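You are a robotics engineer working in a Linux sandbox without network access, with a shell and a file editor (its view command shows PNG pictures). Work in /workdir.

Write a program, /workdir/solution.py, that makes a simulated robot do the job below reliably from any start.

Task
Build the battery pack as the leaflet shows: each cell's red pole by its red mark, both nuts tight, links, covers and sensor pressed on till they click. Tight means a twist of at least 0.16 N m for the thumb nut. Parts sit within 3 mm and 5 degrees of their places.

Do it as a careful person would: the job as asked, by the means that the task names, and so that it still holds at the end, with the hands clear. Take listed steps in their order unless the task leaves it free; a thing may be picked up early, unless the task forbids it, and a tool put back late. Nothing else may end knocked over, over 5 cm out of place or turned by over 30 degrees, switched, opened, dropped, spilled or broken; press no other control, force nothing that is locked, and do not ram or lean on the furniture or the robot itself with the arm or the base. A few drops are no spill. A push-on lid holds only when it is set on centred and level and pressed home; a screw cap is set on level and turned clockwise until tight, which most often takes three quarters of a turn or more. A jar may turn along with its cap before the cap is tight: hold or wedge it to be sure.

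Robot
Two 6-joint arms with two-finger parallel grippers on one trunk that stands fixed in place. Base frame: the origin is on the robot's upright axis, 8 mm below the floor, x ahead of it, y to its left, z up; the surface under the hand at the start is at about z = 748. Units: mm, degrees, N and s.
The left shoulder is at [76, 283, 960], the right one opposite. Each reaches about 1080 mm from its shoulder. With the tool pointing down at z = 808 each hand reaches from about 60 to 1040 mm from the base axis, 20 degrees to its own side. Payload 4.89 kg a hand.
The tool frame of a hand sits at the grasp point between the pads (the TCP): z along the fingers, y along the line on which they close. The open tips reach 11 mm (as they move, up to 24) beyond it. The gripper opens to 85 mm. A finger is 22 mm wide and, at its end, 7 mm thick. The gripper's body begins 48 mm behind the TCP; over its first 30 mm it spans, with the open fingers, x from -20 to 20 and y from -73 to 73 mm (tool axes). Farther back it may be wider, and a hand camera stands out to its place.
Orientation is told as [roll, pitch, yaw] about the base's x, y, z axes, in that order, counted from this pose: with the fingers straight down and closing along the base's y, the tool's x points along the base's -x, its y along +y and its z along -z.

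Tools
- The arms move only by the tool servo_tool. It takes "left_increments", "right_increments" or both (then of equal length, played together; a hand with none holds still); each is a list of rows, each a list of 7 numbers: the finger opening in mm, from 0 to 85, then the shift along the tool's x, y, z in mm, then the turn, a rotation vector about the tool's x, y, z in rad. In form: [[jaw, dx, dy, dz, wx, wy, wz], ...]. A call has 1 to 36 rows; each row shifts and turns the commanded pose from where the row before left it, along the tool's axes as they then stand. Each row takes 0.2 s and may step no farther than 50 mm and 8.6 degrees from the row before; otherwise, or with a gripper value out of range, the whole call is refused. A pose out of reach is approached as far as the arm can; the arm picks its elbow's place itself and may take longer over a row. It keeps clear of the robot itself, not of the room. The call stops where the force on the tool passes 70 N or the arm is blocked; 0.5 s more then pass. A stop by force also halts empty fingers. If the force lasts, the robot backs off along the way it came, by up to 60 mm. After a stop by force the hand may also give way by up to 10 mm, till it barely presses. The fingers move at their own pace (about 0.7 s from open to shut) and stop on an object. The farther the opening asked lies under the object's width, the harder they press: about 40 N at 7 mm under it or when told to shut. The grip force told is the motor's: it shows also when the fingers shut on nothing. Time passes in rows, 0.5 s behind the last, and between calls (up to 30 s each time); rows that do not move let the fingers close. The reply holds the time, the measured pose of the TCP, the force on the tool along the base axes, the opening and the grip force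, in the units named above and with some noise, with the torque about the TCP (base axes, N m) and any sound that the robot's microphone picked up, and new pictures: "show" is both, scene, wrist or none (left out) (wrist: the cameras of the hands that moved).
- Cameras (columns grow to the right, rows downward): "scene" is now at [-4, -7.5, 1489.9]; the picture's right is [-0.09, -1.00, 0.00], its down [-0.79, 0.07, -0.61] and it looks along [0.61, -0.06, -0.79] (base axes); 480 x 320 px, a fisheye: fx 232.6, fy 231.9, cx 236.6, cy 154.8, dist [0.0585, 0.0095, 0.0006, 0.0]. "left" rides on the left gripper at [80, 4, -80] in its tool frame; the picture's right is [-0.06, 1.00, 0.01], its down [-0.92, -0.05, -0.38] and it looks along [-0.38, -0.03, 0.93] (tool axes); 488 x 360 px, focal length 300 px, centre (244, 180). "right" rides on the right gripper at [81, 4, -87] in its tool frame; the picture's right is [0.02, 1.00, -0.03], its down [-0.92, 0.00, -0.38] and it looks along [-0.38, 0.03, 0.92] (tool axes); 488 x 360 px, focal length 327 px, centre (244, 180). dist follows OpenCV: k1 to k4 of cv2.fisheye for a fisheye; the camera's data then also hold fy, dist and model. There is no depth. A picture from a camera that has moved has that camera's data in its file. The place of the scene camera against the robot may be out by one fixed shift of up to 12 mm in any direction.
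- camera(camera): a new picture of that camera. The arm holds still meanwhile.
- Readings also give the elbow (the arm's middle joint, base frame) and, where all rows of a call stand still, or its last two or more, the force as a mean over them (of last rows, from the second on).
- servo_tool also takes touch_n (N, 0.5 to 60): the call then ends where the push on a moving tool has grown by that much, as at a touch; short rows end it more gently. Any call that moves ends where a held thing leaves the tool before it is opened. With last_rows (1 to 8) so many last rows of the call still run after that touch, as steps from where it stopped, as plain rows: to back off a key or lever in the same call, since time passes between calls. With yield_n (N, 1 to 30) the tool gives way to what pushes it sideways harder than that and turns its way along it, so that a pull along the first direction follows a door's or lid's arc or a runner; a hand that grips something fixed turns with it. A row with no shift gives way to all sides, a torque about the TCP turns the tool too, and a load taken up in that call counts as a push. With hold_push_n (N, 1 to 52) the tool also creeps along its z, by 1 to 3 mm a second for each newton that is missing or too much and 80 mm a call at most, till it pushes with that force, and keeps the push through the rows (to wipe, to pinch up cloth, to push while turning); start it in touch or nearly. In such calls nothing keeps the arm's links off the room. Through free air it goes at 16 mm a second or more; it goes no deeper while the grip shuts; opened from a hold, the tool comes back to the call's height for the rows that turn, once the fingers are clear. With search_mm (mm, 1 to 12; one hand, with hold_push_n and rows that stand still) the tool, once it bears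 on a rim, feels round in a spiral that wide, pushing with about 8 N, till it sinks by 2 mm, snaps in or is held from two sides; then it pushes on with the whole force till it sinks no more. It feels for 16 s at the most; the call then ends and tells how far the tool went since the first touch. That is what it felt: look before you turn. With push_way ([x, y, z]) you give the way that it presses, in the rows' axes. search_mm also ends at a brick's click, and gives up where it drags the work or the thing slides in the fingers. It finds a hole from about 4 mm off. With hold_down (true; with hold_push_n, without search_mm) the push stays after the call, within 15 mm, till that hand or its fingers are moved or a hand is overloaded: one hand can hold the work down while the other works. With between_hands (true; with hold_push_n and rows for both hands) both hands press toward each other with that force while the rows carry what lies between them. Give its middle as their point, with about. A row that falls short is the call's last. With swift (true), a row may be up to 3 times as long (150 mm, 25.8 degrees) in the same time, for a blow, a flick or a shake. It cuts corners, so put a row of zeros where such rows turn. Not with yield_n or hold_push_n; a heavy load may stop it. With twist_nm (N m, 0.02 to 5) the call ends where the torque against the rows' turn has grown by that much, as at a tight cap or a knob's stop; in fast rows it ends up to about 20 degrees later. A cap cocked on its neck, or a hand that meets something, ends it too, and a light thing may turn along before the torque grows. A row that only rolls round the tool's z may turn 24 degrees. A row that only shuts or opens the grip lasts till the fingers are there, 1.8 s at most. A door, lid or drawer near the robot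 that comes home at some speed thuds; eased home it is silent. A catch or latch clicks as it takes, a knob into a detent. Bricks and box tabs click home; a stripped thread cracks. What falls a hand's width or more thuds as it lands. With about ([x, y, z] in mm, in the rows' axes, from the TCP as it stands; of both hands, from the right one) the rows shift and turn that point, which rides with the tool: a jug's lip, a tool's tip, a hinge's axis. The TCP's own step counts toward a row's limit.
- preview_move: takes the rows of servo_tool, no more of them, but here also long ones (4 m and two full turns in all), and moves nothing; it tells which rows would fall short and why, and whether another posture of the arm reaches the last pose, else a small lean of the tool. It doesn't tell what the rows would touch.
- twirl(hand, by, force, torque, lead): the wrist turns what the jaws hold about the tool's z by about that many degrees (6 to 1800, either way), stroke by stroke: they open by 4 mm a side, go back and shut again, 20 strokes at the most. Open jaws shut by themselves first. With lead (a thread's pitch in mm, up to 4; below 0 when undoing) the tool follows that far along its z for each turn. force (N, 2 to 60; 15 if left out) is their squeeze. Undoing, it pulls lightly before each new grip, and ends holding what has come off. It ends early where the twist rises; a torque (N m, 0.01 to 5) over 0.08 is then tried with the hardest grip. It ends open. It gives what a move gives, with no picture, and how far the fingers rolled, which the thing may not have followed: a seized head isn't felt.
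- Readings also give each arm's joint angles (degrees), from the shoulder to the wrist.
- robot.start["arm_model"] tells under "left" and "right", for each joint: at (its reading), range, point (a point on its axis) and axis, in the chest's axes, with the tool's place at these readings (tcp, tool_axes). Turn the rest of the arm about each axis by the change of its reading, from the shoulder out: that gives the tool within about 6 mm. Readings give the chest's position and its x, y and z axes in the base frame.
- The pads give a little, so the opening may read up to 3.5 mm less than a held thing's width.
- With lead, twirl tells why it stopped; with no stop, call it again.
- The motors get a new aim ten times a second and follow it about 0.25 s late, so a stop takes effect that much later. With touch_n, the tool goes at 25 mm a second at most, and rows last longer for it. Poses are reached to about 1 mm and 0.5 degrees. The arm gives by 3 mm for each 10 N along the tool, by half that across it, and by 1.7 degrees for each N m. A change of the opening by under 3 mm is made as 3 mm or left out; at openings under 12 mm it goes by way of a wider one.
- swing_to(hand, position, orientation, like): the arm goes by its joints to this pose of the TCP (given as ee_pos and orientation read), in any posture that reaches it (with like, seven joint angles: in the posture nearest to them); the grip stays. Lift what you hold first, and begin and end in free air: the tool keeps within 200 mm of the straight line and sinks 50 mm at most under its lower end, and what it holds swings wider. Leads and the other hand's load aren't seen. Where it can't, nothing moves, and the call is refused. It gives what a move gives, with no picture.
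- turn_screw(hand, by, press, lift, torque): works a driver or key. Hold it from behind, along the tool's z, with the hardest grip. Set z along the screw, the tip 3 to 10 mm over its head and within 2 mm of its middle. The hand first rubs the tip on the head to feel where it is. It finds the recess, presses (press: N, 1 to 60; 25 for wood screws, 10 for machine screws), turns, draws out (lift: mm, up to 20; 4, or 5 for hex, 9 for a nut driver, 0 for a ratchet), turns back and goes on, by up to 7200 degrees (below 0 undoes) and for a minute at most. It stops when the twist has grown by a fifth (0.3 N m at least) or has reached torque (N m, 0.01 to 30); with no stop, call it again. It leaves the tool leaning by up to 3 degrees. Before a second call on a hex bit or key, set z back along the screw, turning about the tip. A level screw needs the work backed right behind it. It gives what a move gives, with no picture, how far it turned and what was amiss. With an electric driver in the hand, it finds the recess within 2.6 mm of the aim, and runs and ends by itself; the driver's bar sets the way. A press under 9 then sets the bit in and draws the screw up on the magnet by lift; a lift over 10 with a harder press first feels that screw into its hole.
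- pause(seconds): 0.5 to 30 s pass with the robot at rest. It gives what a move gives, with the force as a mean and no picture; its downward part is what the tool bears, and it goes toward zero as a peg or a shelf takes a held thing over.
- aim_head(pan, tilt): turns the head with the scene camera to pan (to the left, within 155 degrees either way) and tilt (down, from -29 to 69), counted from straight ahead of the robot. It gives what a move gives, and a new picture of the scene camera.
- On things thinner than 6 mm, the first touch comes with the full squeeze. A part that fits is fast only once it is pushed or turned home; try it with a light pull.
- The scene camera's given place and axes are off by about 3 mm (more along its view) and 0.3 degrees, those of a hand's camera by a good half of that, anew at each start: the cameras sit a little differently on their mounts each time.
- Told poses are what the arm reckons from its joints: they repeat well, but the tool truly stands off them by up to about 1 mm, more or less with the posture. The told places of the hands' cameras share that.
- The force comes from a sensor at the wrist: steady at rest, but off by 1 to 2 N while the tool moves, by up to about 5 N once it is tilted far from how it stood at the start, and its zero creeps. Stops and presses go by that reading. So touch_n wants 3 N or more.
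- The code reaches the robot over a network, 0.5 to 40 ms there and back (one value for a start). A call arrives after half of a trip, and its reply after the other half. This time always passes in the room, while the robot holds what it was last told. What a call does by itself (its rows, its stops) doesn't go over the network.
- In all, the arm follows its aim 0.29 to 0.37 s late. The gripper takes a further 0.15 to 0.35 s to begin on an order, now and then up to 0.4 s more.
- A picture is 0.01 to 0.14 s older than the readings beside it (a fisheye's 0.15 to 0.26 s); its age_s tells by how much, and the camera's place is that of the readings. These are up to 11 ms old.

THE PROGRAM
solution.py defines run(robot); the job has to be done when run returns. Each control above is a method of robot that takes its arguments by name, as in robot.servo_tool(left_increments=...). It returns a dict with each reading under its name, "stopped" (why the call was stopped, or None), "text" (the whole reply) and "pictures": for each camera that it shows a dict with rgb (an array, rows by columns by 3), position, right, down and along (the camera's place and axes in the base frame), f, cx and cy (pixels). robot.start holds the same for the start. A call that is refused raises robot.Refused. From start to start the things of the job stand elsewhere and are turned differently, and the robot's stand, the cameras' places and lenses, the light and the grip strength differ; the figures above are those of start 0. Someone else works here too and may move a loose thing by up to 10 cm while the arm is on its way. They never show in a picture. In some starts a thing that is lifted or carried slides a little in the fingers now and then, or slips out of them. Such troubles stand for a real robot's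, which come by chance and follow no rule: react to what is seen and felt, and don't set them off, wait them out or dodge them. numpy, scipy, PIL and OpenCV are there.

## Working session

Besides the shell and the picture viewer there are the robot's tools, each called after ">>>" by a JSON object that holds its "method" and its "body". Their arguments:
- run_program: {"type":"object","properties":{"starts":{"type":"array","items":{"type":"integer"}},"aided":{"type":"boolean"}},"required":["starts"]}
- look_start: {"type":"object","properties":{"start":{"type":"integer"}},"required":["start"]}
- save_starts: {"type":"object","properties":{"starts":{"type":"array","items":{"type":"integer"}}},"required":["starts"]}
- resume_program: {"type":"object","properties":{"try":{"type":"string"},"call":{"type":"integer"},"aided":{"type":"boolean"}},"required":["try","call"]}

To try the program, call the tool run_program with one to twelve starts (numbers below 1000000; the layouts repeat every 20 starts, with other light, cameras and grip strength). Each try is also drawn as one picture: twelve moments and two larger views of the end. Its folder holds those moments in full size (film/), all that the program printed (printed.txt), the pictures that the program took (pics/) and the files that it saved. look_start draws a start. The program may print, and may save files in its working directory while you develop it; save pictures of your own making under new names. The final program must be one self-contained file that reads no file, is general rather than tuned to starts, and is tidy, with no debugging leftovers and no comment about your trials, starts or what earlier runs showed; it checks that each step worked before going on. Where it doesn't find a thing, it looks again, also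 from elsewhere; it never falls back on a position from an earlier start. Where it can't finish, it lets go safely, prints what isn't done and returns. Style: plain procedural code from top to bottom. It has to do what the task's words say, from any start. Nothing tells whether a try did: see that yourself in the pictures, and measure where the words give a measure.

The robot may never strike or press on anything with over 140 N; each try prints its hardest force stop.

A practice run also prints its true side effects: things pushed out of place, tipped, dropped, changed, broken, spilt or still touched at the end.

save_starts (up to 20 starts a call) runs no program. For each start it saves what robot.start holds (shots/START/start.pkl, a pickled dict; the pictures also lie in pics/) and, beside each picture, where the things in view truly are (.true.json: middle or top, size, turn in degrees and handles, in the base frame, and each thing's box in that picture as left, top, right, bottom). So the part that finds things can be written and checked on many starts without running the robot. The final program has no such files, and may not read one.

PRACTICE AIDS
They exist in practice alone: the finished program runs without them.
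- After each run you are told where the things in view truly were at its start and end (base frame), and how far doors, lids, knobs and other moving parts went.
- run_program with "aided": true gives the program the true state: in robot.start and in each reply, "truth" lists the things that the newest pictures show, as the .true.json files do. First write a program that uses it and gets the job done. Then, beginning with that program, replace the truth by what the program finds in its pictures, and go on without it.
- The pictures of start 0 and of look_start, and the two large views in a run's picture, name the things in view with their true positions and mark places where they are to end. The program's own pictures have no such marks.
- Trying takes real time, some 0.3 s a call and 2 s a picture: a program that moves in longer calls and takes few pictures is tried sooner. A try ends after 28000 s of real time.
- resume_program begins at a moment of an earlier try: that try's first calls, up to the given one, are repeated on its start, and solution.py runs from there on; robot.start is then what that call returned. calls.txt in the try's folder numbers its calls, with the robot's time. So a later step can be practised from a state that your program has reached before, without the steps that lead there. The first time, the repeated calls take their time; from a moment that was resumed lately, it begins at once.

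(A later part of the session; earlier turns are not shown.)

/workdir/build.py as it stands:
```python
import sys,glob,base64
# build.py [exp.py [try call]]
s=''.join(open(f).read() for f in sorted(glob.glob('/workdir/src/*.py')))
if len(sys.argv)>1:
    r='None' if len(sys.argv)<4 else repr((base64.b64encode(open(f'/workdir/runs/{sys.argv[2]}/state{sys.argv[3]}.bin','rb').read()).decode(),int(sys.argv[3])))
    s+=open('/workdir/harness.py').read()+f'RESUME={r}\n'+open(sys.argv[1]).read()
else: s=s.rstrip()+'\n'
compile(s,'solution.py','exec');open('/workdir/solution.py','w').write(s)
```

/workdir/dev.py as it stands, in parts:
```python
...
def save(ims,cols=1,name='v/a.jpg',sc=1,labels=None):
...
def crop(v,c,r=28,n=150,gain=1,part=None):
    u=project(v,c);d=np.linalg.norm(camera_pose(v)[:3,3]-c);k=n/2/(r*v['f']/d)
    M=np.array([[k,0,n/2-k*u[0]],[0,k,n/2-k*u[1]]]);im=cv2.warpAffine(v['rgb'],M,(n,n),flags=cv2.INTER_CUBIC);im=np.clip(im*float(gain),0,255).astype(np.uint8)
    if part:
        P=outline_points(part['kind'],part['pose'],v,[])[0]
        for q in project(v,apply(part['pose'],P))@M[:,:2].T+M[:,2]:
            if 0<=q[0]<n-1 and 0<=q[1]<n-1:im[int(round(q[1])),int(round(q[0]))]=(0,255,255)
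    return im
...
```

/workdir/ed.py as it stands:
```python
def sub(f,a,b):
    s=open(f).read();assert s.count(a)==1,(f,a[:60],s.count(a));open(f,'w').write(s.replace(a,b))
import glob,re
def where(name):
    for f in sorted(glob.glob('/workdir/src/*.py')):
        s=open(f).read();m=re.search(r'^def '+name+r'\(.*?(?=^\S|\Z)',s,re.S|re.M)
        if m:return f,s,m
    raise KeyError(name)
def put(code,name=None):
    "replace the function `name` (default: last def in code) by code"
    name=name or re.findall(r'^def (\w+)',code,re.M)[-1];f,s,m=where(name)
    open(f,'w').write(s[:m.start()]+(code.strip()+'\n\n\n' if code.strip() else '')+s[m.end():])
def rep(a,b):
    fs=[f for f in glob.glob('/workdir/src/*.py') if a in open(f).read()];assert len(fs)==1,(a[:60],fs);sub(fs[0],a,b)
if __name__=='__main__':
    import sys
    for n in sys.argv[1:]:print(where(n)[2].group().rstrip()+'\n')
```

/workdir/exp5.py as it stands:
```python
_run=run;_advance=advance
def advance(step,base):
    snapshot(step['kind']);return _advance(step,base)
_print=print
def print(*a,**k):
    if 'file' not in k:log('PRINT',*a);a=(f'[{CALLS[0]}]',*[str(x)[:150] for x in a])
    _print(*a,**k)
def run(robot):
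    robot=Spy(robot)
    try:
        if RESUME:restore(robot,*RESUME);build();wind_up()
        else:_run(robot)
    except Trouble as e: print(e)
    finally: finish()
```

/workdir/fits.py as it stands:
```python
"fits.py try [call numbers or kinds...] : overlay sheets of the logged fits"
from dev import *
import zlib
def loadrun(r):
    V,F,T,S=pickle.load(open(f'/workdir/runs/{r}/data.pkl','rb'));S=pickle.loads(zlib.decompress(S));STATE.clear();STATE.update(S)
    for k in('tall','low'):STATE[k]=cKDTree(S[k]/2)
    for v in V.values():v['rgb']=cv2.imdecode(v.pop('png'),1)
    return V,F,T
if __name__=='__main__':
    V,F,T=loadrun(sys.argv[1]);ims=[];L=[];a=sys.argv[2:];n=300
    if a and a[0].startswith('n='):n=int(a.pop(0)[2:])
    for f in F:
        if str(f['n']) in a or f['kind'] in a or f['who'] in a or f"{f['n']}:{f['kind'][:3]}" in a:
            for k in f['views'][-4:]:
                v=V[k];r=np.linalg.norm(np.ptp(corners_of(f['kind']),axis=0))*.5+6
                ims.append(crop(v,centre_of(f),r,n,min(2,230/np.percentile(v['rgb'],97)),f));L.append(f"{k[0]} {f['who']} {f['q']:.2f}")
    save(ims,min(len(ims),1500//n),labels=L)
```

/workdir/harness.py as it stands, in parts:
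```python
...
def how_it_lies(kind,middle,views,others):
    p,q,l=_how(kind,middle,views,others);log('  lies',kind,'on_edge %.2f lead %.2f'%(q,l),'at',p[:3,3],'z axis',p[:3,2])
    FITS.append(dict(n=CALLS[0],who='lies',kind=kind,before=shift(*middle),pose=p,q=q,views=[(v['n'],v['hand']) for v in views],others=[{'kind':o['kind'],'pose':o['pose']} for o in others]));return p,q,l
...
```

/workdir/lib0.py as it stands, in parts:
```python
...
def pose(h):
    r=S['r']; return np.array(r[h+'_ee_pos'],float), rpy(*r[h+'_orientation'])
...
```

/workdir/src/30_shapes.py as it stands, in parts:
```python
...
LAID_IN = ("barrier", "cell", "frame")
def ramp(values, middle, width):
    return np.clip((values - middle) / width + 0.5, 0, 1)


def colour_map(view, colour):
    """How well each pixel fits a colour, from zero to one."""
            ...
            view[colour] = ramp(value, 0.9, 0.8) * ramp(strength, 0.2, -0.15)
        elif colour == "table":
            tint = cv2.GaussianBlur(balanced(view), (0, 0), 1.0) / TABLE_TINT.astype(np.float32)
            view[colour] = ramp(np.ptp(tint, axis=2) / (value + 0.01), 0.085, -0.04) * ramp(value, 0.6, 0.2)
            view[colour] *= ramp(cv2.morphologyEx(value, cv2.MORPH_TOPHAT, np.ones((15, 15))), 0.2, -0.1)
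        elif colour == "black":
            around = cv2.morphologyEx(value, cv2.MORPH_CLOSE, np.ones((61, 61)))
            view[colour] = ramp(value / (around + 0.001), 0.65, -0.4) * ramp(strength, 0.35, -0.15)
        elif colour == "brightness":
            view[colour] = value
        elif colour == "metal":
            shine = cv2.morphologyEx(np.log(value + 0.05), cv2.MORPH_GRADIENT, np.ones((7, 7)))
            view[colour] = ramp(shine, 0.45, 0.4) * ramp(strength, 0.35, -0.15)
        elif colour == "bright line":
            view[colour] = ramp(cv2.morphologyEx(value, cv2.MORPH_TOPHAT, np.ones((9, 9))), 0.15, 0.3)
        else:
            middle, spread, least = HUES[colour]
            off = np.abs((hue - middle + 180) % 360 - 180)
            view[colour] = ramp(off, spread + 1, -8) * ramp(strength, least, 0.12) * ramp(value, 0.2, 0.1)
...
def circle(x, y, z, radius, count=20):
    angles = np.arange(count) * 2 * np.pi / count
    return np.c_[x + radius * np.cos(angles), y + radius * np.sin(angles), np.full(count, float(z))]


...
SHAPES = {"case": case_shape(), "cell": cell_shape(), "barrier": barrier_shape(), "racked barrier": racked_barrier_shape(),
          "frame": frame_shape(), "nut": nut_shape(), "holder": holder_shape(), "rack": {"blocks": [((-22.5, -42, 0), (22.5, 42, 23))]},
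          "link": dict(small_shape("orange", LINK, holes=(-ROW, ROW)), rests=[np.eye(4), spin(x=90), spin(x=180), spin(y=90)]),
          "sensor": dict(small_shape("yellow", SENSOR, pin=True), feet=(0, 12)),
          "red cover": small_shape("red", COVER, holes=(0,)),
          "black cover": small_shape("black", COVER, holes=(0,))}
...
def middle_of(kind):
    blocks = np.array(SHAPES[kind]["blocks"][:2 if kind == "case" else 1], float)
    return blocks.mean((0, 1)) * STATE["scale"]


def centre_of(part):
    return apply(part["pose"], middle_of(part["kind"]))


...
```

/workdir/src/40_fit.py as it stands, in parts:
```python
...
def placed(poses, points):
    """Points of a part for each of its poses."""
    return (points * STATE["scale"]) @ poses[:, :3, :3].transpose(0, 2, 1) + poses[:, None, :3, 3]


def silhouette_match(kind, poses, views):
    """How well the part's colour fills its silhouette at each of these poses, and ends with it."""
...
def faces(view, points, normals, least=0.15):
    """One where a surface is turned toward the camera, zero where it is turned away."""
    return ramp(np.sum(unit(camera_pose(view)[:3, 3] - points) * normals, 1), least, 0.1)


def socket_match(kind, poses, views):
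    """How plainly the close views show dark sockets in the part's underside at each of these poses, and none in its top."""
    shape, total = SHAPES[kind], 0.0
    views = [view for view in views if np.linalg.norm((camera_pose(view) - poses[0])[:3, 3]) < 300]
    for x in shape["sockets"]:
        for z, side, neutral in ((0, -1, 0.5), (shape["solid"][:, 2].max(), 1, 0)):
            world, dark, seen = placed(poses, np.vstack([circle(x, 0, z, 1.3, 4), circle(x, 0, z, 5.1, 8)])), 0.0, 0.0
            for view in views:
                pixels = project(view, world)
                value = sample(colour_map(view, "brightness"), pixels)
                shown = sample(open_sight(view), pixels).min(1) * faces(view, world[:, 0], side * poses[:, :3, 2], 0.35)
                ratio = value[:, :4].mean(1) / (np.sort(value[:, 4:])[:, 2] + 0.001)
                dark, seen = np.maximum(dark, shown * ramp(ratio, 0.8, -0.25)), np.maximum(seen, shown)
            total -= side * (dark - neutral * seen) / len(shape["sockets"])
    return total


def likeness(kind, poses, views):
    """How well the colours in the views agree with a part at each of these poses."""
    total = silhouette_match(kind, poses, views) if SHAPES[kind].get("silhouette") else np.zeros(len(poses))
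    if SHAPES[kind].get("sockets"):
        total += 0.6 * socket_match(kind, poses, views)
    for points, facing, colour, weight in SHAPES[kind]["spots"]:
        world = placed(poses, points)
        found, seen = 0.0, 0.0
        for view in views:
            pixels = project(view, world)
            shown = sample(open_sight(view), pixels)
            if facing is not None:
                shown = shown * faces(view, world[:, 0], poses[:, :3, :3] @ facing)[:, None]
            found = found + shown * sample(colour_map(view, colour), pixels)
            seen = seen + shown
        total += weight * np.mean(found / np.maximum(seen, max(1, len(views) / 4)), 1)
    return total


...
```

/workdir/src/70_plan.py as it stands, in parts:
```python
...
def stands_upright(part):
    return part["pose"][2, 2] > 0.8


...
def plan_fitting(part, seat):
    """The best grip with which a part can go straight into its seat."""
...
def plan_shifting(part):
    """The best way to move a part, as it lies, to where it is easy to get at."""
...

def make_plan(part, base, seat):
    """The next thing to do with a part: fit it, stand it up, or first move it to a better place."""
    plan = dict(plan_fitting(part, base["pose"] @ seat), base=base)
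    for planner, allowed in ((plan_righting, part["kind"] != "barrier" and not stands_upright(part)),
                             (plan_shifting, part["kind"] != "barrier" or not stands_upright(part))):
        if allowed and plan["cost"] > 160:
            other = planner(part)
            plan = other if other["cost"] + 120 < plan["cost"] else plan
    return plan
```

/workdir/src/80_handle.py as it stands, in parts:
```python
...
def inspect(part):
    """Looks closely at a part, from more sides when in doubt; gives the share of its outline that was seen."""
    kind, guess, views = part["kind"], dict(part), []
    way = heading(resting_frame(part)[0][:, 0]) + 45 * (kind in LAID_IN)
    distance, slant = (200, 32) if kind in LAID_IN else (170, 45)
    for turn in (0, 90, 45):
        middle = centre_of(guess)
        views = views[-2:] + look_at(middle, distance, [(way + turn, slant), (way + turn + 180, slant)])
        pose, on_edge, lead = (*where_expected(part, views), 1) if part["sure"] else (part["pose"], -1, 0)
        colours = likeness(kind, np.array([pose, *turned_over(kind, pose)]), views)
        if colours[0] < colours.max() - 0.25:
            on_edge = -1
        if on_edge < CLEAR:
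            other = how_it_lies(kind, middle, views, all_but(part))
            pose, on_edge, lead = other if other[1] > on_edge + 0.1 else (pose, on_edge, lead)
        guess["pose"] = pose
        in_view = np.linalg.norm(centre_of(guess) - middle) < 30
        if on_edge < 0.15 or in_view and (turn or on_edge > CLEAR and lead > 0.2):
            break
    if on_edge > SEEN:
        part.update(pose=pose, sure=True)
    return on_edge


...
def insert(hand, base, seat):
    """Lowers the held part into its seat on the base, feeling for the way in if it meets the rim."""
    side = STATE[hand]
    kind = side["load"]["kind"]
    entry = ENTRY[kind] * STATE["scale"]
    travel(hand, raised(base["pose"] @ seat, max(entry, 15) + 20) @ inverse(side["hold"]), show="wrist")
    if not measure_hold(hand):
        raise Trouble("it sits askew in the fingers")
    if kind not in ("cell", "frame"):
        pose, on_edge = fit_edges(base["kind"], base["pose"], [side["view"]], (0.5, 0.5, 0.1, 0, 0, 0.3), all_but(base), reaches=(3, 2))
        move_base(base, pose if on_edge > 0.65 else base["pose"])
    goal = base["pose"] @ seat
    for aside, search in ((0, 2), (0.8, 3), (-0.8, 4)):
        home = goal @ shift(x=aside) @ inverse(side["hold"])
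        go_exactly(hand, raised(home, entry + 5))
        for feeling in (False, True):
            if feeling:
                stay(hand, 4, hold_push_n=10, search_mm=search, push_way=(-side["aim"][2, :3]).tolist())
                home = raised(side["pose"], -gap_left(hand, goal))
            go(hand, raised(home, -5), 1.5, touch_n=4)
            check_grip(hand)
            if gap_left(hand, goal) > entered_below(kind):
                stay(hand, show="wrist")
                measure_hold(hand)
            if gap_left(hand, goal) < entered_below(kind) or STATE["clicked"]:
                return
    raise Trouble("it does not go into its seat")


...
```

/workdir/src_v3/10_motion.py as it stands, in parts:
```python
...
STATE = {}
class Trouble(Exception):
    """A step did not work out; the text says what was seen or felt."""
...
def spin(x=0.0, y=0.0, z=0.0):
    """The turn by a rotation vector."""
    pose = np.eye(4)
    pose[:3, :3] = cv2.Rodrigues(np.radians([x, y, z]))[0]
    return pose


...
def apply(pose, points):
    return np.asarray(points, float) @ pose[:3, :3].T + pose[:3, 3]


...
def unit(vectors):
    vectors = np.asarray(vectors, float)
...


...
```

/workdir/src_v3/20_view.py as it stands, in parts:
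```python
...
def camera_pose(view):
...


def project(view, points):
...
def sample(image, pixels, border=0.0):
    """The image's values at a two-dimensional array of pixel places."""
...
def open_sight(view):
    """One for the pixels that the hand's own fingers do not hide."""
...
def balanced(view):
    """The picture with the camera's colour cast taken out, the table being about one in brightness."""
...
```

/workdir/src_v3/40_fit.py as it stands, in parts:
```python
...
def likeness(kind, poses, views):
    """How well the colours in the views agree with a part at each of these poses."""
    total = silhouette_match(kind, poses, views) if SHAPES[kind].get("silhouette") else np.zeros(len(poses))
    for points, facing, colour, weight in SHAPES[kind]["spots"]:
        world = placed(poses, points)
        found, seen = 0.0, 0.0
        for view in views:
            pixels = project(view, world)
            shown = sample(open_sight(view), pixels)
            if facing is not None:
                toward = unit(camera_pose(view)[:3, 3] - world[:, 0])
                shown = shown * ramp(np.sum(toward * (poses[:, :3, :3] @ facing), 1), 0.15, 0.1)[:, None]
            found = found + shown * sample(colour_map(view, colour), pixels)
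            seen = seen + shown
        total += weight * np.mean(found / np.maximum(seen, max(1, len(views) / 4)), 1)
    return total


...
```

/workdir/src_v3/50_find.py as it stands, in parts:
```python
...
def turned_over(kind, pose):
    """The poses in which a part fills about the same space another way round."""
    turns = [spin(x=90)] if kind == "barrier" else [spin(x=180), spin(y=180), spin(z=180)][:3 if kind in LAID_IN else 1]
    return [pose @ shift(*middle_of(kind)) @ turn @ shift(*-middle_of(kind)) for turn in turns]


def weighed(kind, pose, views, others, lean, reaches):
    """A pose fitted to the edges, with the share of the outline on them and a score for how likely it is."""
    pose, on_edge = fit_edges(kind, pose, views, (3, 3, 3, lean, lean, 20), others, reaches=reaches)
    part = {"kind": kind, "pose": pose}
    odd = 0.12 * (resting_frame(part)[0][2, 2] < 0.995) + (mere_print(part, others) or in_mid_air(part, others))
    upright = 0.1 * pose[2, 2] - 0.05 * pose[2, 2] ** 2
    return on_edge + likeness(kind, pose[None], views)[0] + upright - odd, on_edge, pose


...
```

View /workdir/v/a.jpg

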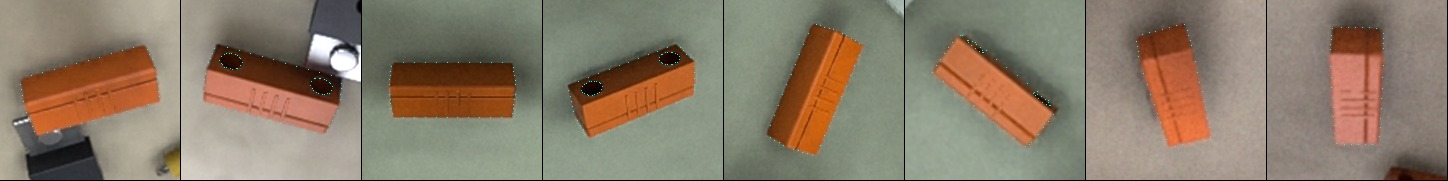

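```bash
cd /workdir && export OMP_NUM_THREADS=1 OPENBLAS_NUM_THREADS=1 && cat > e.py <<'E'
from ed import *
put('''def sockets_seen(kind, pose, views):
    """From a half, where a close view plainly shows the sockets of the part's underside, to minus a half, where it shows none."""
    total = 0.0
    for x in SHAPES[kind].get("sockets", ()):
        world, dark, seen = placed(pose[None], np.vstack([circle(x, 0, 0, 1.3, 4), circle(x, 0, 0, 5.1, 8)])), 0.0, 0.0
        for view in views:
            pixels, sight = project(view, world), camera_pose(view)[:3, 3] - world[0, 0]
            if sample(open_sight(view), pixels).min() > 0.9 and np.linalg.norm(sight) < 300 and unit(sight) @ pose[:3, 2] < -0.3:
                grey = sample(colour_map(view, "brightness"), pixels)[0]
                dark, seen = max(dark, ramp(grey[:4].mean() / (np.sort(grey[4:])[2] + 0.001), 0.82, -0.2)), 1
        total += (dark - seen / 2) / len(SHAPES[kind]["sockets"])
    return total


def close_likeness(kind, pose, views):
    """The likeness of a well fitted pose, counting sockets that show on the underside or on another side."""
    elsewhere = max(0, *[sockets_seen(kind, other, views) for other in turned_over(kind, pose)])
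    return likeness(kind, pose[None], views)[0] + 0.6 * (sockets_seen(kind, pose, views) - elsewhere)
''','socket_match')
put('','faces')
rep('''    if SHAPES[kind].get("sockets"):
        total += 0.6 * socket_match(kind, poses, views)
''','')
rep('''                shown = shown * faces(view, world[:, 0], poses[:, :3, :3] @ facing)[:, None]
''','''                toward = unit(camera_pose(view)[:3, 3] - world[:, 0])
                shown = shown * ramp(np.sum(toward * (poses[:, :3, :3] @ facing), 1), 0.15, 0.1)[:, None]
''')
rep('''            view[colour] = value
''','''            view[colour] = value * (1 - strength / 2)
''')
rep('''    return on_edge + likeness(kind, pose[None], views)[0] + upright''','''    return on_edge + close_likeness(kind, pose, views) + upright''')
rep('''        colours = likeness(kind, np.array([pose, *turned_over(kind, pose)]), views)
        if colours[0] < colours.max() - 0.25:''','''        colours = [close_likeness(kind, other, views) for other in (pose, *turned_over(kind, pose))]
        if colours[0] < max(colours) - 0.25:''')
rep('''    turns = [spin(x=90)] if kind == "barrier" else [spin(x=180), spin(y=180), spin(z=180)][:3 if kind in LAID_IN else 1]
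''','''    turns = [spin(x=180), spin(y=180), spin(z=180)][:3 if kind in LAID_IN else 1]
    turns = {"barrier": [spin(x=90)], "link": [spin(x=90), spin(x=180), spin(x=270)]}.get(kind, turns)
''')
E
python e.py; grep -n -B3 -A1 "^def sockets_seen" src/40_fit.py | cut -c1-80; timeout 500 python t16.py 030_start15 030_start2 030_start9 030_start12 029_start10 029_start7| grep -v "barrier\|frame"| cut -c1-140; python build.py exp5.py
```

```text
22-    return inner - outer
23-
24-
25:def sockets_seen(kind, pose, views):
26-    """From a half, where a close view plainly shows the sockets of the part'
030_start2 445 where sensor was 0.87 now 0.85 lead 0.10 d 0.0 a 0 ax 180
030_start2 n 27 0.5s each
030_start15 311 lies link was 0.87 now 0.87 lead 0.05 d 0.0 a 0 ax 180
030_start15 445 lies black cover was 0.71 now 0.52 lead 0.11 d 49.3 a 111 ax 71
030_start15 457 where black cover was 0.77 now 0.95 lead 0.34 d 2.5 a 180 ax 180
030_start15 497 where black cover was 0.76 now 0.94 lead 0.43 d 2.5 a 180 ax 0
030_start15 536 where black cover was 0.75 now 0.95 lead 0.37 d 2.5 a 180 ax 180
030_start15 564 where black cover was 0.36 now 0.65 lead 0.41 d 11.9 a 179 ax 14
030_start15 n 28 0.5s each
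030_start9 407 lies link was 0.76 now 0.83 lead 0.08 d 0.4 a 90 ax 180
030_start9 409 lies link was 0.77 now 0.77 lead 0.02 d 0.0 a 0 ax 180
030_start9 412 where link was 0.77 now 0.85 lead 0.09 d 0.2 a 90 ax 0
030_start9 414 where link was 0.80 now 0.84 lead 0.05 d 0.3 a 90 ax 180
030_start9 n 28 0.5s each
030_start12 482 lies black cover was 0.37 now 0.93 lead 0.71 d 1.7 a 64 ax 117
030_start12 n 27 0.5s each
029_start7 367 lies link was 0.90 now 0.90 lead 0.05 d 0.0 a 0 ax 180
029_start7 430 where sensor was 0.65 now 0.70 lead 0.01 d 0.8 a 90 ax 94
029_start7 n 25 0.5s each
029_start10 412 lies link was 0.75 now 0.79 lead 0.20 d 0.9 a 90 ax 0
029_start10 486 lies red cover was 0.66 now 0.72 lead 0.39 d 1.8 a 90 ax 77
029_start10 544 where black cover was 0.45 now 0.41 lead 0.03 d 6.3 a 0 ax 174
029_start10 544 lies black cover was 0.40 now 0.35 lead 0.12 d 1.8 a 9 ax 9
029_start10 n 37 0.6s each
```

```bash
cd /workdir && export OMP_NUM_THREADS=1 OPENBLAS_NUM_THREADS=1 && grep "lies link\|lies red" runs/029_start10/log.txt | tail -5 | cut -c1-130; cat > t19.py <<'E'
from fits import *
np.set_printoptions(precision=2,suppress=True,linewidth=200)
ims=[]
for r,ns in(('029_start10',[412,486]),):
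  V,F,T=loadrun(r);STATE['margin']=12
  for f in F:
    if f['n'] in ns and f['who'] in('lies',):
        vs=[V[k] for k in f['views']];p=f['pose'];k=f['kind'];m=middle_of(k)
        p2=how_it_lies(k,centre_of(f),vs,f['others'])[0]
        for a in(p,p2):
            s,q,pp=weighed(k,a,vs,f['others'],0,(4,2));print(r,f['n'],'z %.0f'%pp[2,2],np.array([s,q,silhouette_match(k,pp[None],vs)[0],sockets_seen(k,pp,vs)]))
            for v in vs:ims.append(crop(v,centre_of(f),32 if k=='link' else 18,180,1.2,dict(f,pose=pp)))
save(ims,8)
E
python t19.py
```

```text
[412]   lies link on_edge 0.75 lead 0.05 at [ 935.86 -422.77  749.42] z axis [-0.76  0.65  0.  ]
[414]   lies link on_edge 0.79 lead 0.43 at [ 935.81 -422.77  749.44] z axis [-0.76  0.65  0.  ]
[468]   lies red cover on_edge 0.89 lead 0.30 at [ 770.48 -434.02  750.17] z axis [-0.94  0.33  0.  ]
[486]   lies red cover on_edge 0.66 lead 0.13 at [717.18 -55.59 833.37] z axis [-0.09  1.   -0.  ]
[488]   lies red cover on_edge 0.68 lead 0.44 at [716.39 -48.13 824.35] z axis [0. 0. 1.]
029_start10 412 z 0 [ 2.41  0.75  0.99 -0.21]
029_start10 412 z 1 [2.61 0.79 0.99 0.  ]
029_start10 486 z -0 [ 1.57  0.66  0.49 -0.5 ]
029_start10 486 z 1 [1.96 0.78 0.56 0.  ]
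```

View /workdir/v/a.jpg

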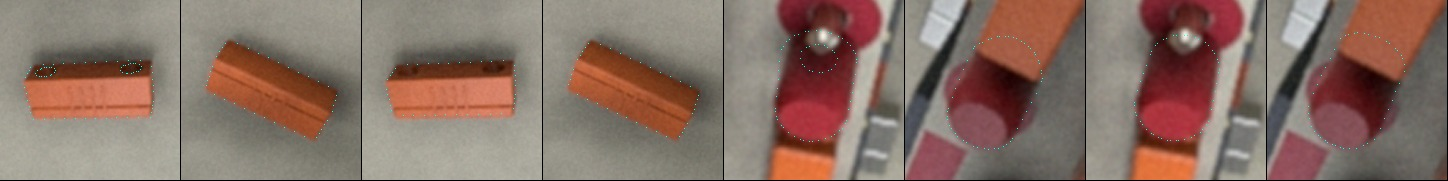

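```bash
cd /workdir && export OMP_NUM_THREADS=1 OPENBLAS_NUM_THREADS=1 && cat > e.py <<'E'
from ed import *
put('''def sockets_seen(kind, pose, views):
    """A half if the close views plainly show sockets in the part's underside, minus a half if they show it without."""
    sockets, total = SHAPES[kind].get("sockets", ()), 0.0
    for x in sockets:
        middle, ratios = apply(pose, (x * STATE["scale"], 0, 0)), []
        for view in views:
            sight = camera_pose(view)[:3, 3] - middle
            across = unit(np.cross(sight, pose[:3, 2]))
            pixels = project(view, middle + np.outer([-5.2, -1, 1, 5.2], across)[:, None]
                             + np.outer([-1, 0, 1], np.cross(across, pose[:3, 2])))
            if sample(open_sight(view), pixels).min() > 0.9 and np.linalg.norm(sight) < 300 and unit(sight) @ pose[:3, 2] < -0.25:
                grey = sample(balanced(view), pixels).mean((1, 2))
                ratios.append(grey[1:3].mean() / (min(grey[0], grey[3]) + 0.001))
        total += (ramp(min(ratios), 0.84, -0.16) - 0.5) / len(sockets) if ratios else 0
    return total
''')
rep('''        elif colour == "brightness":
            view[colour] = value * (1 - strength / 2)
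''','')
rep('''    raise Trouble("it does not go into its seat")''','''    side["load"]["misfit"] = bool(SHAPES[kind].get("sockets"))
    raise Trouble("it does not go into its seat")''')
put('''def make_plan(part, base, seat):
    """The next thing to do with a part: fit it, stand it up, or first move it to where it is better seen and reached."""
    kind, upright = part["kind"], stands_upright(part)
    if part.pop("misfit", False):
        return plan_shifting(part)
    plan = dict(plan_fitting(part, base["pose"] @ seat), base=base)
    for planner, allowed in ((plan_righting, kind != "barrier" and not upright), (plan_shifting, kind != "barrier" or not upright)):
        if allowed and plan["cost"] > 160:
            other = planner(part)
            plan = other if other["cost"] + 120 < plan["cost"] else plan
    return plan
''')
E
python e.py; cat > t19.py <<'E'
from fits import *
import collections
R=collections.defaultdict(list)
for r in sorted(glob.glob('runs/029*')+glob.glob('runs/03*')):
    if r.endswith('029_start6'):continue
    V,F,T=loadrun(r[5:])
    for f in F:
        if f['kind'] in('black cover','red cover','link') and f['who'] in('lies','where') and f['q']>.4:
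            vs=[V[k] for k in f['views']];s=float(sockets_seen(f['kind'],f['pose'],vs));o=float(max(sockets_seen(f['kind'],p,vs) for p in turned_over(f['kind'],f['pose'])))
            R[f['kind'],'up' if abs(f['pose'][2,2])>.8 else 'lying'].append('.' if s>.3 or s==0 and o<0 else f"[{r[5:]} {f['n']} {s:.1f} {o:.1f}]")
for k,v in R.items():print(k,''.join(v))
E
python t19.py; python build.py exp5.py
```

```text
('link', 'lying') .....[029_start10 412 0.2 0.0][029_start10 414 0.2 0.0]...........[029_start7 367 0.0 0.0]..[029_start9 315 0.0 0.0]...[029_start9 397 0.0 0.0][029_start9 399 0.0 0.0][029_start9 402 0.0 0.0][029_start9 404 0.0 0.0][029_start9 406 0.0 0.0][029_start9 408 0.0 0.0][029_start9 410 0.0 0.0][029_start9 412 0.0 0.0][029_start9 414 0.0 0.0][029_start9 416 0.0 0.0][029_start9 418 0.0 0.0][029_start9 420 0.0 0.0][029_start9 422 0.0 0.0][029_start9 424 0.0 0.0][029_start9 426 0.0 0.0].............[030_start15 311 0.0 0.0]....................[030_start9 407 0.0 0.0][030_start9 409 0.0 0.0][030_start9 412 0.0 0.0][030_start9 414 0.0 0.0].
('link', 'up') [029_start10 362 0.0 0.0][029_start10 392 0.0 0.0][029_start7 319 0.0 0.0][029_start7 351 0.0 0.0][029_start9 340 0.0 0.0][029_start9 380 0.0 0.0][030_start12 340 0.0 0.0][030_start13 355 0.0 0.0][030_start13 377 0.0 0.0][030_start13 416 0.0 0.0][030_start13 440 0.0 0.0][030_start13 466 0.0 0.0][030_start13 490 0.0 0.0][030_start13 514 0.0 0.0][030_start9 346 0.0 0.0][030_start9 389 0.0 0.0]
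('red cover', 'lying') ....................
('red cover', 'up') ..
('black cover', 'lying') .......[030_start15 445 -0.5 -0.5][030_start15 457 -0.5 0.5][030_start15 497 -0.5 0.5][030_start15 536 -0.5 0.5]...
('black cover', 'up') .[029_start10 546 0.0 0.2].
```

>>> {"method": "run_program", "body": {"starts": [8,13,0,1,3,4,5,6], "aided": true}}

```text
start 8: the program ran to its end; ended at 2483 s after 628 calls; force stops 0; side effects: none; picture: runs/031_start8/film.png
truly, at the start (base frame, mm): prismatic cell middle [950.0, -94.0, 779.0], turned 74.0 degrees; prismatic cell middle [782.0, -40.0, 779.0], turned 164.0 degrees; prismatic cell middle [1002.0, -228.0, 779.0], turned 79.0 degrees; prismatic cell middle [897.0, -296.0, 779.0], turned 12.0 degrees; heat barrier middle [769.0, -249.0, 769.0], turned 95.0 degrees; heat barrier middle [766.0, -205.0, 769.0], turned 95.0 degrees; heat barrier middle [762.0, -161.0, 769.0], turned 95.0 degrees; top frame middle [891.0, 302.0, 746.0], turned 108.0 degrees; thumb nut middle [774.0, 222.0, 741.0], turned -121.0 degrees; thumb nut middle [661.0, 97.0, 741.0], turned 65.0 degrees; cell link middle [634.0, 163.0, 740.0], turned 1.0 degrees; cell link middle [757.0, 352.0, 740.0], turned -139.0 degrees; cell link middle [584.0, 378.0, 740.0], turned -23.0 degrees; pole cover middle [738.0, 217.0, 743.0], turned 75.0 degrees; pole cover middle [677.0, 289.0, 741.0], turned -29.0 degrees; temperature sensor middle [708.0, 88.0, 744.0], turned -118.0 degrees
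truly, at the end (base frame, mm): prismatic cell middle [846.0, 98.0, 782.0], turned 95.0 degrees; prismatic cell middle [851.0, 35.0, 782.0], turned 95.0 degrees; prismatic cell middle [848.0, 67.0, 782.0], turned -85.0 degrees; prismatic cell middle [842.0, 130.0, 782.0], turned -85.0 degrees; heat barrier middle [843.0, 114.0, 775.0], turned 95.0 degrees; heat barrier middle [846.0, 83.0, 775.0], turned 95.0 degrees; heat barrier middle [848.0, 51.0, 775.0], turned 95.0 degrees; top frame middle [847.0, 83.0, 815.0], turned 95.0 degrees; thumb nut middle [853.0, 3.0, 827.0], turned 28.0 degrees; cell link middle [834.0, 51.0, 827.0], turned 95.0 degrees; cell link middle [829.0, 114.0, 827.0], turned 95.0 degrees; cell link middle [863.0, 85.0, 827.0], turned 95.0 degrees; pole cover middle [738.0, 217.0, 743.0], turned 75.0 degrees; pole cover middle [677.0, 289.0, 741.0], turned -29.0 degrees; temperature sensor middle [680.0, 23.0, 748.0], turned -117.0 degrees
[183] frame: the fingers stand 0.0 mm apart, which does not fit the part
[192] frame: the left hand met something on its way
[276] nut: it is not where it was
[628] not done: sensor, red cover, black cover

start 13: the program ran to its end; ended at 2095 s after 513 calls; force stops 1, the hardest at 72 N; side effects: none; picture: runs/031_start13/film.png
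truly, at the start (base frame, mm): prismatic cell middle [641.0, 166.0, 780.0], turned -21.0 degrees; prismatic cell middle [855.0, 46.0, 780.0], turned 101.0 degrees; prismatic cell middle [615.0, 288.0, 780.0], turned -102.0 degrees; prismatic cell middle [666.0, 349.0, 780.0], turned 7.0 degrees; heat barrier middle [800.0, 290.0, 771.0], turned -92.0 degrees; heat barrier middle [799.0, 245.0, 771.0], turned -92.0 degrees; heat barrier middle [797.0, 200.0, 771.0], turned -92.0 degrees; top frame middle [576.0, -227.0, 738.0], turned -95.0 degrees; thumb nut middle [690.0, -191.0, 742.0], turned 113.0 degrees; thumb nut middle [795.0, -315.0, 742.0], turned -93.0 degrees; cell link middle [838.0, -213.0, 742.0], turned -42.0 degrees; cell link middle [790.0, -223.0, 742.0], turned -94.0 degrees; cell link middle [650.0, -474.0, 742.0], turned -29.0 degrees; pole cover middle [723.0, -298.0, 743.0], turned -86.0 degrees; pole cover middle [682.0, -411.0, 743.0], turned -105.0 degrees; temperature sensor middle [829.0, -32.0, 741.0], turned -137.0 degrees
truly, at the end (base frame, mm): prismatic cell middle [684.0, -47.0, 784.0], turned -92.0 degrees; prismatic cell middle [687.0, 16.0, 784.0], turned -92.0 degrees; prismatic cell middle [686.0, -15.0, 784.0], turned 88.0 degrees; prismatic cell middle [684.0, -79.0, 784.0], turned 87.0 degrees; heat barrier middle [683.0, -63.0, 776.0], turned -92.0 degrees; heat barrier middle [684.0, -32.0, 776.0], turned -92.0 degrees; heat barrier middle [686.0, 0.0, 776.0], turned -92.0 degrees; top frame middle [686.0, -32.0, 817.0], turned -92.0 degrees; thumb nut middle [688.0, 49.0, 828.0], turned 174.0 degrees; thumb nut middle [682.0, -112.0, 828.0], turned -93.0 degrees; cell link middle [700.0, -64.0, 829.0], turned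 88.0 degrees; cell link middle [703.0, -1.0, 829.0], turned -92.0 degrees; cell link middle [670.0, -31.0, 829.0], turned 88.0 degrees; pole cover middle [671.0, 16.0, 831.0], turned 178.0 degrees; pole cover middle [668.0, -79.0, 831.0], turned 24.0 degrees; temperature sensor middle [701.0, -32.0, 829.0], turned 178.0 degrees
[457] red cover: it does not come free
[513] the pack is built

start 0: the program ran to its end; ended at 1 s after 1 calls; force stops 0; side effects: none; picture: runs/031_start0/film.png
truly, at the start (base frame, mm): prismatic cell middle [713.0, 130.0, 793.0], turned -71.0 degrees; prismatic cell middle [473.0, 89.0, 793.0], turned -116.0 degrees; prismatic cell middle [702.0, 271.0, 793.0], turned 66.0 degrees; prismatic cell middle [607.0, 364.0, 793.0], turned 93.0 degrees; heat barrier middle [773.0, 305.0, 783.0], turned -86.0 degrees; heat barrier middle [776.0, 261.0, 783.0], turned -86.0 degrees; heat barrier middle [779.0, 217.0, 783.0], turned -86.0 degrees; top frame middle [581.0, -174.0, 751.0], turned -105.0 degrees; thumb nut middle [679.0, -181.0, 755.0], turned -115.0 degrees; thumb nut middle [782.0, -239.0, 755.0], turned 26.0 degrees; cell link middle [771.0, -99.0, 755.0], turned -91.0 degrees; cell link middle [834.0, -200.0, 755.0], turned 140.0 degrees; cell link middle [911.0, -336.0, 755.0], turned 111.0 degrees; pole cover middle [807.0, -370.0, 756.0], turned 135.0 degrees; temperature sensor middle [868.0, -28.0, 754.0], turned -58.0 degrees; paper towel roll middle [638.0, -437.0, 863.0], turned -131.0 degrees
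truly, at the end (base frame, mm): prismatic cell middle [713.0, 130.0, 793.0], turned -71.0 degrees; prismatic cell middle [473.0, 89.0, 793.0], turned -116.0 degrees; prismatic cell middle [702.0, 271.0, 793.0], turned 66.0 degrees; prismatic cell middle [607.0, 364.0, 793.0], turned 93.0 degrees; heat barrier middle [773.0, 305.0, 783.0], turned -86.0 degrees; heat barrier middle [776.0, 261.0, 783.0], turned -86.0 degrees; heat barrier middle [779.0, 217.0, 783.0], turned -86.0 degrees; top frame middle [581.0, -174.0, 751.0], turned -105.0 degrees; thumb nut middle [679.0, -181.0, 755.0], turned -115.0 degrees; thumb nut middle [782.0, -239.0, 755.0], turned 26.0 degrees; cell link middle [771.0, -99.0, 755.0], turned -91.0 degrees; cell link middle [834.0, -200.0, 755.0], turned 140.0 degrees; cell link middle [911.0, -336.0, 755.0], turned 111.0 degrees; pole cover middle [807.0, -370.0, 756.0], turned 135.0 degrees; temperature sensor middle [868.0, -28.0, 754.0], turned -58.0 degrees; paper towel roll middle [638.0, -437.0, 863.0], turned -131.0 degrees
[1] the left hand has no free way to the place
[1] not done: barrier, barrier, barrier, cell, cell, cell, cell, frame, nut, nut, link, link, link, sensor, red cover, black cover

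start 1: the program ran to its end; ended at 1881 s after 497 calls; force stops 0; side effects: none; picture: runs/031_start1/film.png
truly, at the start (base frame, mm): prismatic cell middle [495.0, 101.0, 773.0], turned 120.0 degrees; prismatic cell middle [640.0, 245.0, 773.0], turned -154.0 degrees; prismatic cell middle [574.0, 218.0, 773.0], turned 62.0 degrees; prismatic cell middle [719.0, 415.0, 773.0], turned 102.0 degrees; heat barrier middle [733.0, 331.0, 764.0], turned -86.0 degrees; heat barrier middle [736.0, 291.0, 764.0], turned -86.0 degrees; heat barrier middle [738.0, 247.0, 764.0], turned -86.0 degrees; top frame middle [565.0, -300.0, 733.0], turned -78.0 degrees; thumb nut middle [756.0, -153.0, 737.0], turned -56.0 degrees; thumb nut middle [719.0, -288.0, 737.0], turned 11.0 degrees; cell link middle [814.0, -352.0, 737.0], turned -131.0 degrees; cell link middle [869.0, -129.0, 737.0], turned -56.0 degrees; cell link middle [824.0, -273.0, 737.0], turned -45.0 degrees; pole cover middle [733.0, -74.0, 738.0], turned -62.0 degrees; pole cover middle [734.0, -196.0, 738.0], turned -57.0 degrees; temperature sensor middle [765.0, 41.0, 736.0], turned -179.0 degrees
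truly, at the end (base frame, mm): prismatic cell middle [647.0, 50.0, 777.0], turned -86.0 degrees; prismatic cell middle [648.0, 20.0, 777.0], turned 94.0 degrees; prismatic cell middle [650.0, -10.0, 777.0], turned -86.0 degrees; prismatic cell middle [652.0, -40.0, 777.0], turned 94.0 degrees; heat barrier middle [651.0, -25.0, 770.0], turned -86.0 degrees; heat barrier middle [649.0, 5.0, 770.0], turned -86.0 degrees; heat barrier middle [647.0, 35.0, 770.0], turned -86.0 degrees; top frame middle [649.0, 6.0, 808.0], turned -86.0 degrees; thumb nut middle [644.0, 80.0, 818.0], turned -70.0 degrees; thumb nut middle [654.0, -71.0, 818.0], turned 1.0 degrees; cell link middle [634.0, 5.0, 819.0], turned 94.0 degrees; cell link middle [662.0, 36.0, 819.0], turned 94.0 degrees; cell link middle [666.0, -23.0, 819.0], turned 93.0 degrees; pole cover middle [631.0, 49.0, 821.0], turned 172.0 degrees; pole cover middle [637.0, -40.0, 821.0], turned -176.0 degrees; temperature sensor middle [664.0, 6.0, 819.0], turned -35.0 degrees
[497] the pack is built

start 3: the program ran to its end; ended at 2404 s after 532 calls; force stops 0; side effects: none; picture: runs/031_start3/film.png
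truly, at the start (base frame, mm): prismatic cell middle [476.0, 239.0, 783.0], turned -113.0 degrees; prismatic cell middle [544.0, 334.0, 783.0], turned -29.0 degrees; prismatic cell middle [430.0, 351.0, 783.0], turned 39.0 degrees; prismatic cell middle [520.0, 463.0, 783.0], turned -114.0 degrees; heat barrier middle [650.0, 440.0, 774.0], turned -86.0 degrees; heat barrier middle [653.0, 396.0, 774.0], turned -86.0 degrees; heat barrier middle [657.0, 353.0, 774.0], turned -86.0 degrees; top frame middle [488.0, -120.0, 742.0], turned -71.0 degrees; thumb nut middle [677.0, -55.0, 746.0], turned 144.0 degrees; thumb nut middle [822.0, -126.0, 746.0], turned -26.0 degrees; cell link middle [776.0, 52.0, 746.0], turned -94.0 degrees; cell link middle [753.0, -92.0, 746.0], turned -159.0 degrees; cell link middle [665.0, -134.0, 746.0], turned -166.0 degrees; pole cover middle [750.0, -174.0, 747.0], turned -163.0 degrees; pole cover middle [797.0, -228.0, 747.0], turned 28.0 degrees; temperature sensor middle [624.0, -28.0, 745.0], turned -96.0 degrees
truly, at the end (base frame, mm): prismatic cell middle [566.0, 156.0, 787.0], turned -86.0 degrees; prismatic cell middle [571.0, 95.0, 787.0], turned -86.0 degrees; prismatic cell middle [568.0, 125.0, 787.0], turned 94.0 degrees; prismatic cell middle [573.0, 64.0, 787.0], turned 94.0 degrees; heat barrier middle [571.0, 79.0, 780.0], turned -86.0 degrees; heat barrier middle [570.0, 110.0, 780.0], turned -86.0 degrees; top frame middle [570.0, 110.0, 819.0], turned -86.0 degrees; thumb nut middle [564.0, 188.0, 829.0], turned -70.0 degrees; thumb nut middle [575.0, 33.0, 829.0], turned 86.0 degrees; cell link middle [583.0, 142.0, 831.0], turned 94.0 degrees; cell link middle [555.0, 109.0, 831.0], turned 94.0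 degrees; cell link middle [588.0, 80.0, 831.0], turned -86.0 degrees; pole cover middle [750.0, -174.0, 747.0], turned -163.0 degrees; pole cover middle [797.0, -228.0, 747.0], turned 28.0 degrees; temperature sensor middle [621.0, 174.0, 745.0], turned 118.0 degrees
[400] link: the right hand met something on its way
[458] sensor: the right hand met something on its way
[471] sensor: no hand gets at it
[475] sensor: no hand gets at it
[479] sensor: no hand gets at it
[483] sensor: no hand gets at it
[487] sensor: no hand gets at it
[491] sensor: no hand gets at it
[495] sensor: no hand gets at it
[502] sensor: it is not where it was
[509] sensor: it is not where it was
[516] sensor: it is not where it was
[523] sensor: it is not where it was
[530] sensor: it is not where it was
[532] not done: sensor, red cover, black cover

start 4: the program ran to its end; ended at 767 s after 174 calls; force stops 0; side effects: none; picture: runs/031_start4/film.png
truly, at the start (base frame, mm): prismatic cell middle [622.0, 100.0, 785.0], turned 111.0 degrees; prismatic cell middle [722.0, 60.0, 785.0], turned 172.0 degrees; prismatic cell middle [611.0, 217.0, 785.0], turned -71.0 degrees; prismatic cell middle [686.0, 388.0, 785.0], turned 50.0 degrees; heat barrier middle [819.0, 198.0, 776.0], turned -95.0 degrees; heat barrier middle [815.0, 155.0, 776.0], turned -95.0 degrees; heat barrier middle [811.0, 114.0, 776.0], turned -95.0 degrees; top frame middle [547.0, -280.0, 745.0], turned -107.0 degrees; thumb nut middle [693.0, -256.0, 749.0], turned -115.0 degrees; thumb nut middle [798.0, -278.0, 749.0], turned 130.0 degrees; cell link middle [864.0, -286.0, 749.0], turned 23.0 degrees; cell link middle [869.0, -380.0, 749.0], turned -5.0 degrees; cell link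 middle [790.0, -502.0, 749.0], turned -107.0 degrees; pole cover middle [750.0, -424.0, 750.0], turned 102.0 degrees; pole cover middle [893.0, -434.0, 750.0], turned 60.0 degrees; temperature sensor middle [859.0, -87.0, 748.0], turned 25.0 degrees
truly, at the end (base frame, mm): prismatic cell middle [621.0, 101.0, 785.0], turned 113.0 degrees; prismatic cell middle [584.0, 40.0, 755.0], turned -169.0 degrees; prismatic cell middle [611.0, 217.0, 785.0], turned -71.0 degrees; prismatic cell middle [686.0, 388.0, 785.0], turned 50.0 degrees; heat barrier middle [683.0, -144.0, 782.0], turned -95.0 degrees; heat barrier middle [685.0, -114.0, 782.0], turned -95.0 degrees; heat barrier middle [688.0, -84.0, 782.0], turned -95.0 degrees; top frame middle [547.0, -280.0, 745.0], turned -107.0 degrees; thumb nut middle [693.0, -256.0, 749.0], turned -115.0 degrees; thumb nut middle [798.0, -278.0, 749.0], turned 130.0 degrees; cell link middle [864.0, -286.0, 749.0], turned 23.0 degrees; cell link middle [869.0, -380.0, 749.0], turned -5.0 degrees; cell link middle [790.0, -502.0, 749.0], turned -107.0 degrees; pole cover middle [750.0, -424.0, 750.0], turned 102.0 degrees; pole cover middle [893.0, -434.0, 750.0], turned 60.0 degrees; temperature sensor middle [859.0, -87.0, 748.0], turned 25.0 degrees
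[95] cell: the left hand met something on its way
[116] cell: it is not where it was
[122] cell: a move was refused: 85.95129027658146 is not a number from 0 to 85
[125] cell: a move was refused: 85.95129027658146 is not a number from 0 to 85
[129] cell: a move was refused: 85.95129027658146 is not a number from 0 to 85
[133] cell: a move was refused: 85.95129027658146 is not a number from 0 to 85
[137] cell: a move was refused: 85.95129027658146 is not a number from 0 to 85
[141] cell: a move was refused: 85.95129027658146 is not a number from 0 to 85
[145] cell: a move was refused: 85.95129027658146 is not a number from 0 to 85
[149] cell: a move was refused: 85.95129027658146 is not a number from 0 to 85
[153] cell: a move was refused: 85.95129027658146 is not a number from 0 to 85
[157] cell: a move was refused: 85.95129027658146 is not a number from 0 to 85
[161] cell: a move was refused: 85.95129027658146 is not a number from 0 to 85
[163] not done: cell, cell, cell, cell, frame, nut, nut, link, link, link, sensor, red cover, black cover

start 5: the program ran to its end; ended at 1906 s after 489 calls; force stops 0; side effects: none; picture: runs/031_start5/film.png
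truly, at the start (base frame, mm): prismatic cell middle [701.0, 141.0, 774.0], turned 110.0 degrees; prismatic cell middle [531.0, 391.0, 774.0], turned -114.0 degrees; prismatic cell middle [527.0, 314.0, 774.0], turned 58.0 degrees; prismatic cell middle [572.0, 459.0, 774.0], turned -153.0 degrees; heat barrier middle [696.0, 374.0, 765.0], turned -86.0 degrees; heat barrier middle [699.0, 331.0, 765.0], turned -86.0 degrees; heat barrier middle [702.0, 288.0, 765.0], turned -86.0 degrees; top frame middle [501.0, -127.0, 733.0], turned -66.0 degrees; thumb nut middle [601.0, -129.0, 738.0], turned -45.0 degrees; thumb nut middle [799.0, -245.0, 738.0], turned -153.0 degrees; cell link middle [766.0, -71.0, 737.0], turned 74.0 degrees; cell link middle [832.0, -97.0, 737.0], turned -110.0 degrees; cell link middle [743.0, -182.0, 737.0], turned -76.0 degrees; pole cover middle [727.0, -129.0, 738.0], turned 166.0 degrees; pole cover middle [762.0, -272.0, 738.0], turned -149.0 degrees; temperature sensor middle [794.0, -9.0, 736.0], turned -99.0 degrees
truly, at the end (base frame, mm): prismatic cell middle [609.0, 91.0, 778.0], turned -86.0 degrees; prismatic cell middle [611.0, 61.0, 778.0], turned 94.0 degrees; prismatic cell middle [613.0, 30.0, 778.0], turned -86.0 degrees; prismatic cell middle [615.0, 0.0, 778.0], turned 94.0 degrees; heat barrier middle [614.0, 14.0, 771.0], turned -86.0 degrees; heat barrier middle [612.0, 45.0, 771.0], turned -86.0 degrees; heat barrier middle [610.0, 76.0, 771.0], turned -86.0 degrees; top frame middle [612.0, 45.0, 810.0], turned -86.0 degrees; thumb nut middle [607.0, 122.0, 820.0], turned -7.0 degrees; thumb nut middle [618.0, -32.0, 820.0], turned 80.0 degrees; cell link middle [625.0, 77.0, 821.0], turned -86.0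 degrees; cell link middle [597.0, 44.0, 821.0], turned 93.0 degrees; cell link middle [629.0, 16.0, 821.0], turned -86.0 degrees; pole cover middle [594.0, 90.0, 823.0], turned -177.0 degrees; pole cover middle [600.0, -2.0, 823.0], turned -177.0 degrees; temperature sensor middle [627.0, 46.0, 821.0], turned -26.0 degrees
[254] nut: the right hand met something on its way
[489] the pack is built

start 6: the program ran to its end; ended at 1777 s after 452 calls; force stops 0; side effects: none; picture: runs/031_start6/film.png
truly, at the start (base frame, mm): prismatic cell middle [718.0, 179.0, 790.0], turned -20.0 degrees; prismatic cell middle [773.0, 167.0, 790.0], turned 150.0 degrees; prismatic cell middle [558.0, 204.0, 790.0], turned 83.0 degrees; prismatic cell middle [671.0, 330.0, 790.0], turned -2.0 degrees; heat barrier middle [860.0, 313.0, 780.0], turned -94.0 degrees; heat barrier middle [857.0, 271.0, 780.0], turned -94.0 degrees; heat barrier middle [854.0, 228.0, 780.0], turned -94.0 degrees; top frame middle [624.0, -222.0, 750.0], turned -73.0 degrees; thumb nut middle [902.0, -278.0, 754.0], turned -88.0 degrees; cell link middle [928.0, -343.0, 753.0], turned -60.0 degrees; cell link middle [823.0, -42.0, 753.0], turned -63.0 degrees; cell link middle [747.0, -309.0, 753.0], turned -158.0 degrees; pole cover middle [883.0, -238.0, 754.0], turned -25.0 degrees; pole cover middle [838.0, -143.0, 754.0], turned -47.0 degrees; temperature sensor middle [863.0, -61.0, 766.0], turned -94.0 degrees; paper towel roll middle [817.0, 521.0, 862.0], turned 140.0 degrees
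truly, at the end (base frame, mm): prismatic cell middle [731.0, -16.0, 793.0], turned -94.0 degrees; prismatic cell middle [736.0, 43.0, 793.0], turned -94.0 degrees; prismatic cell middle [733.0, 14.0, 793.0], turned 86.0 degrees; prismatic cell middle [729.0, -46.0, 793.0], turned 85.0 degrees; top frame middle [733.0, -1.0, 824.0], turned -94.0 degrees; thumb nut middle [738.0, 74.0, 834.0], turned 101.0 degrees; thumb nut middle [727.0, -77.0, 834.0], turned 79.0 degrees; cell link middle [718.0, 0.0, 835.0], turned 86.0 degrees; cell link middle [750.0, 28.0, 835.0], turned -94.0 degrees; cell link middle [746.0, -32.0, 835.0], turned -94.0 degrees; pole cover middle [721.0, 45.0, 837.0], turned -157.0 degrees; pole cover middle [715.0, -44.0, 837.0], turned 148.0 degrees; temperature sensor middle [748.0, -2.0, 835.0], turned 66.0 degrees
[148] frame: the fingers met something on their way to it
[452] the pack is built
```

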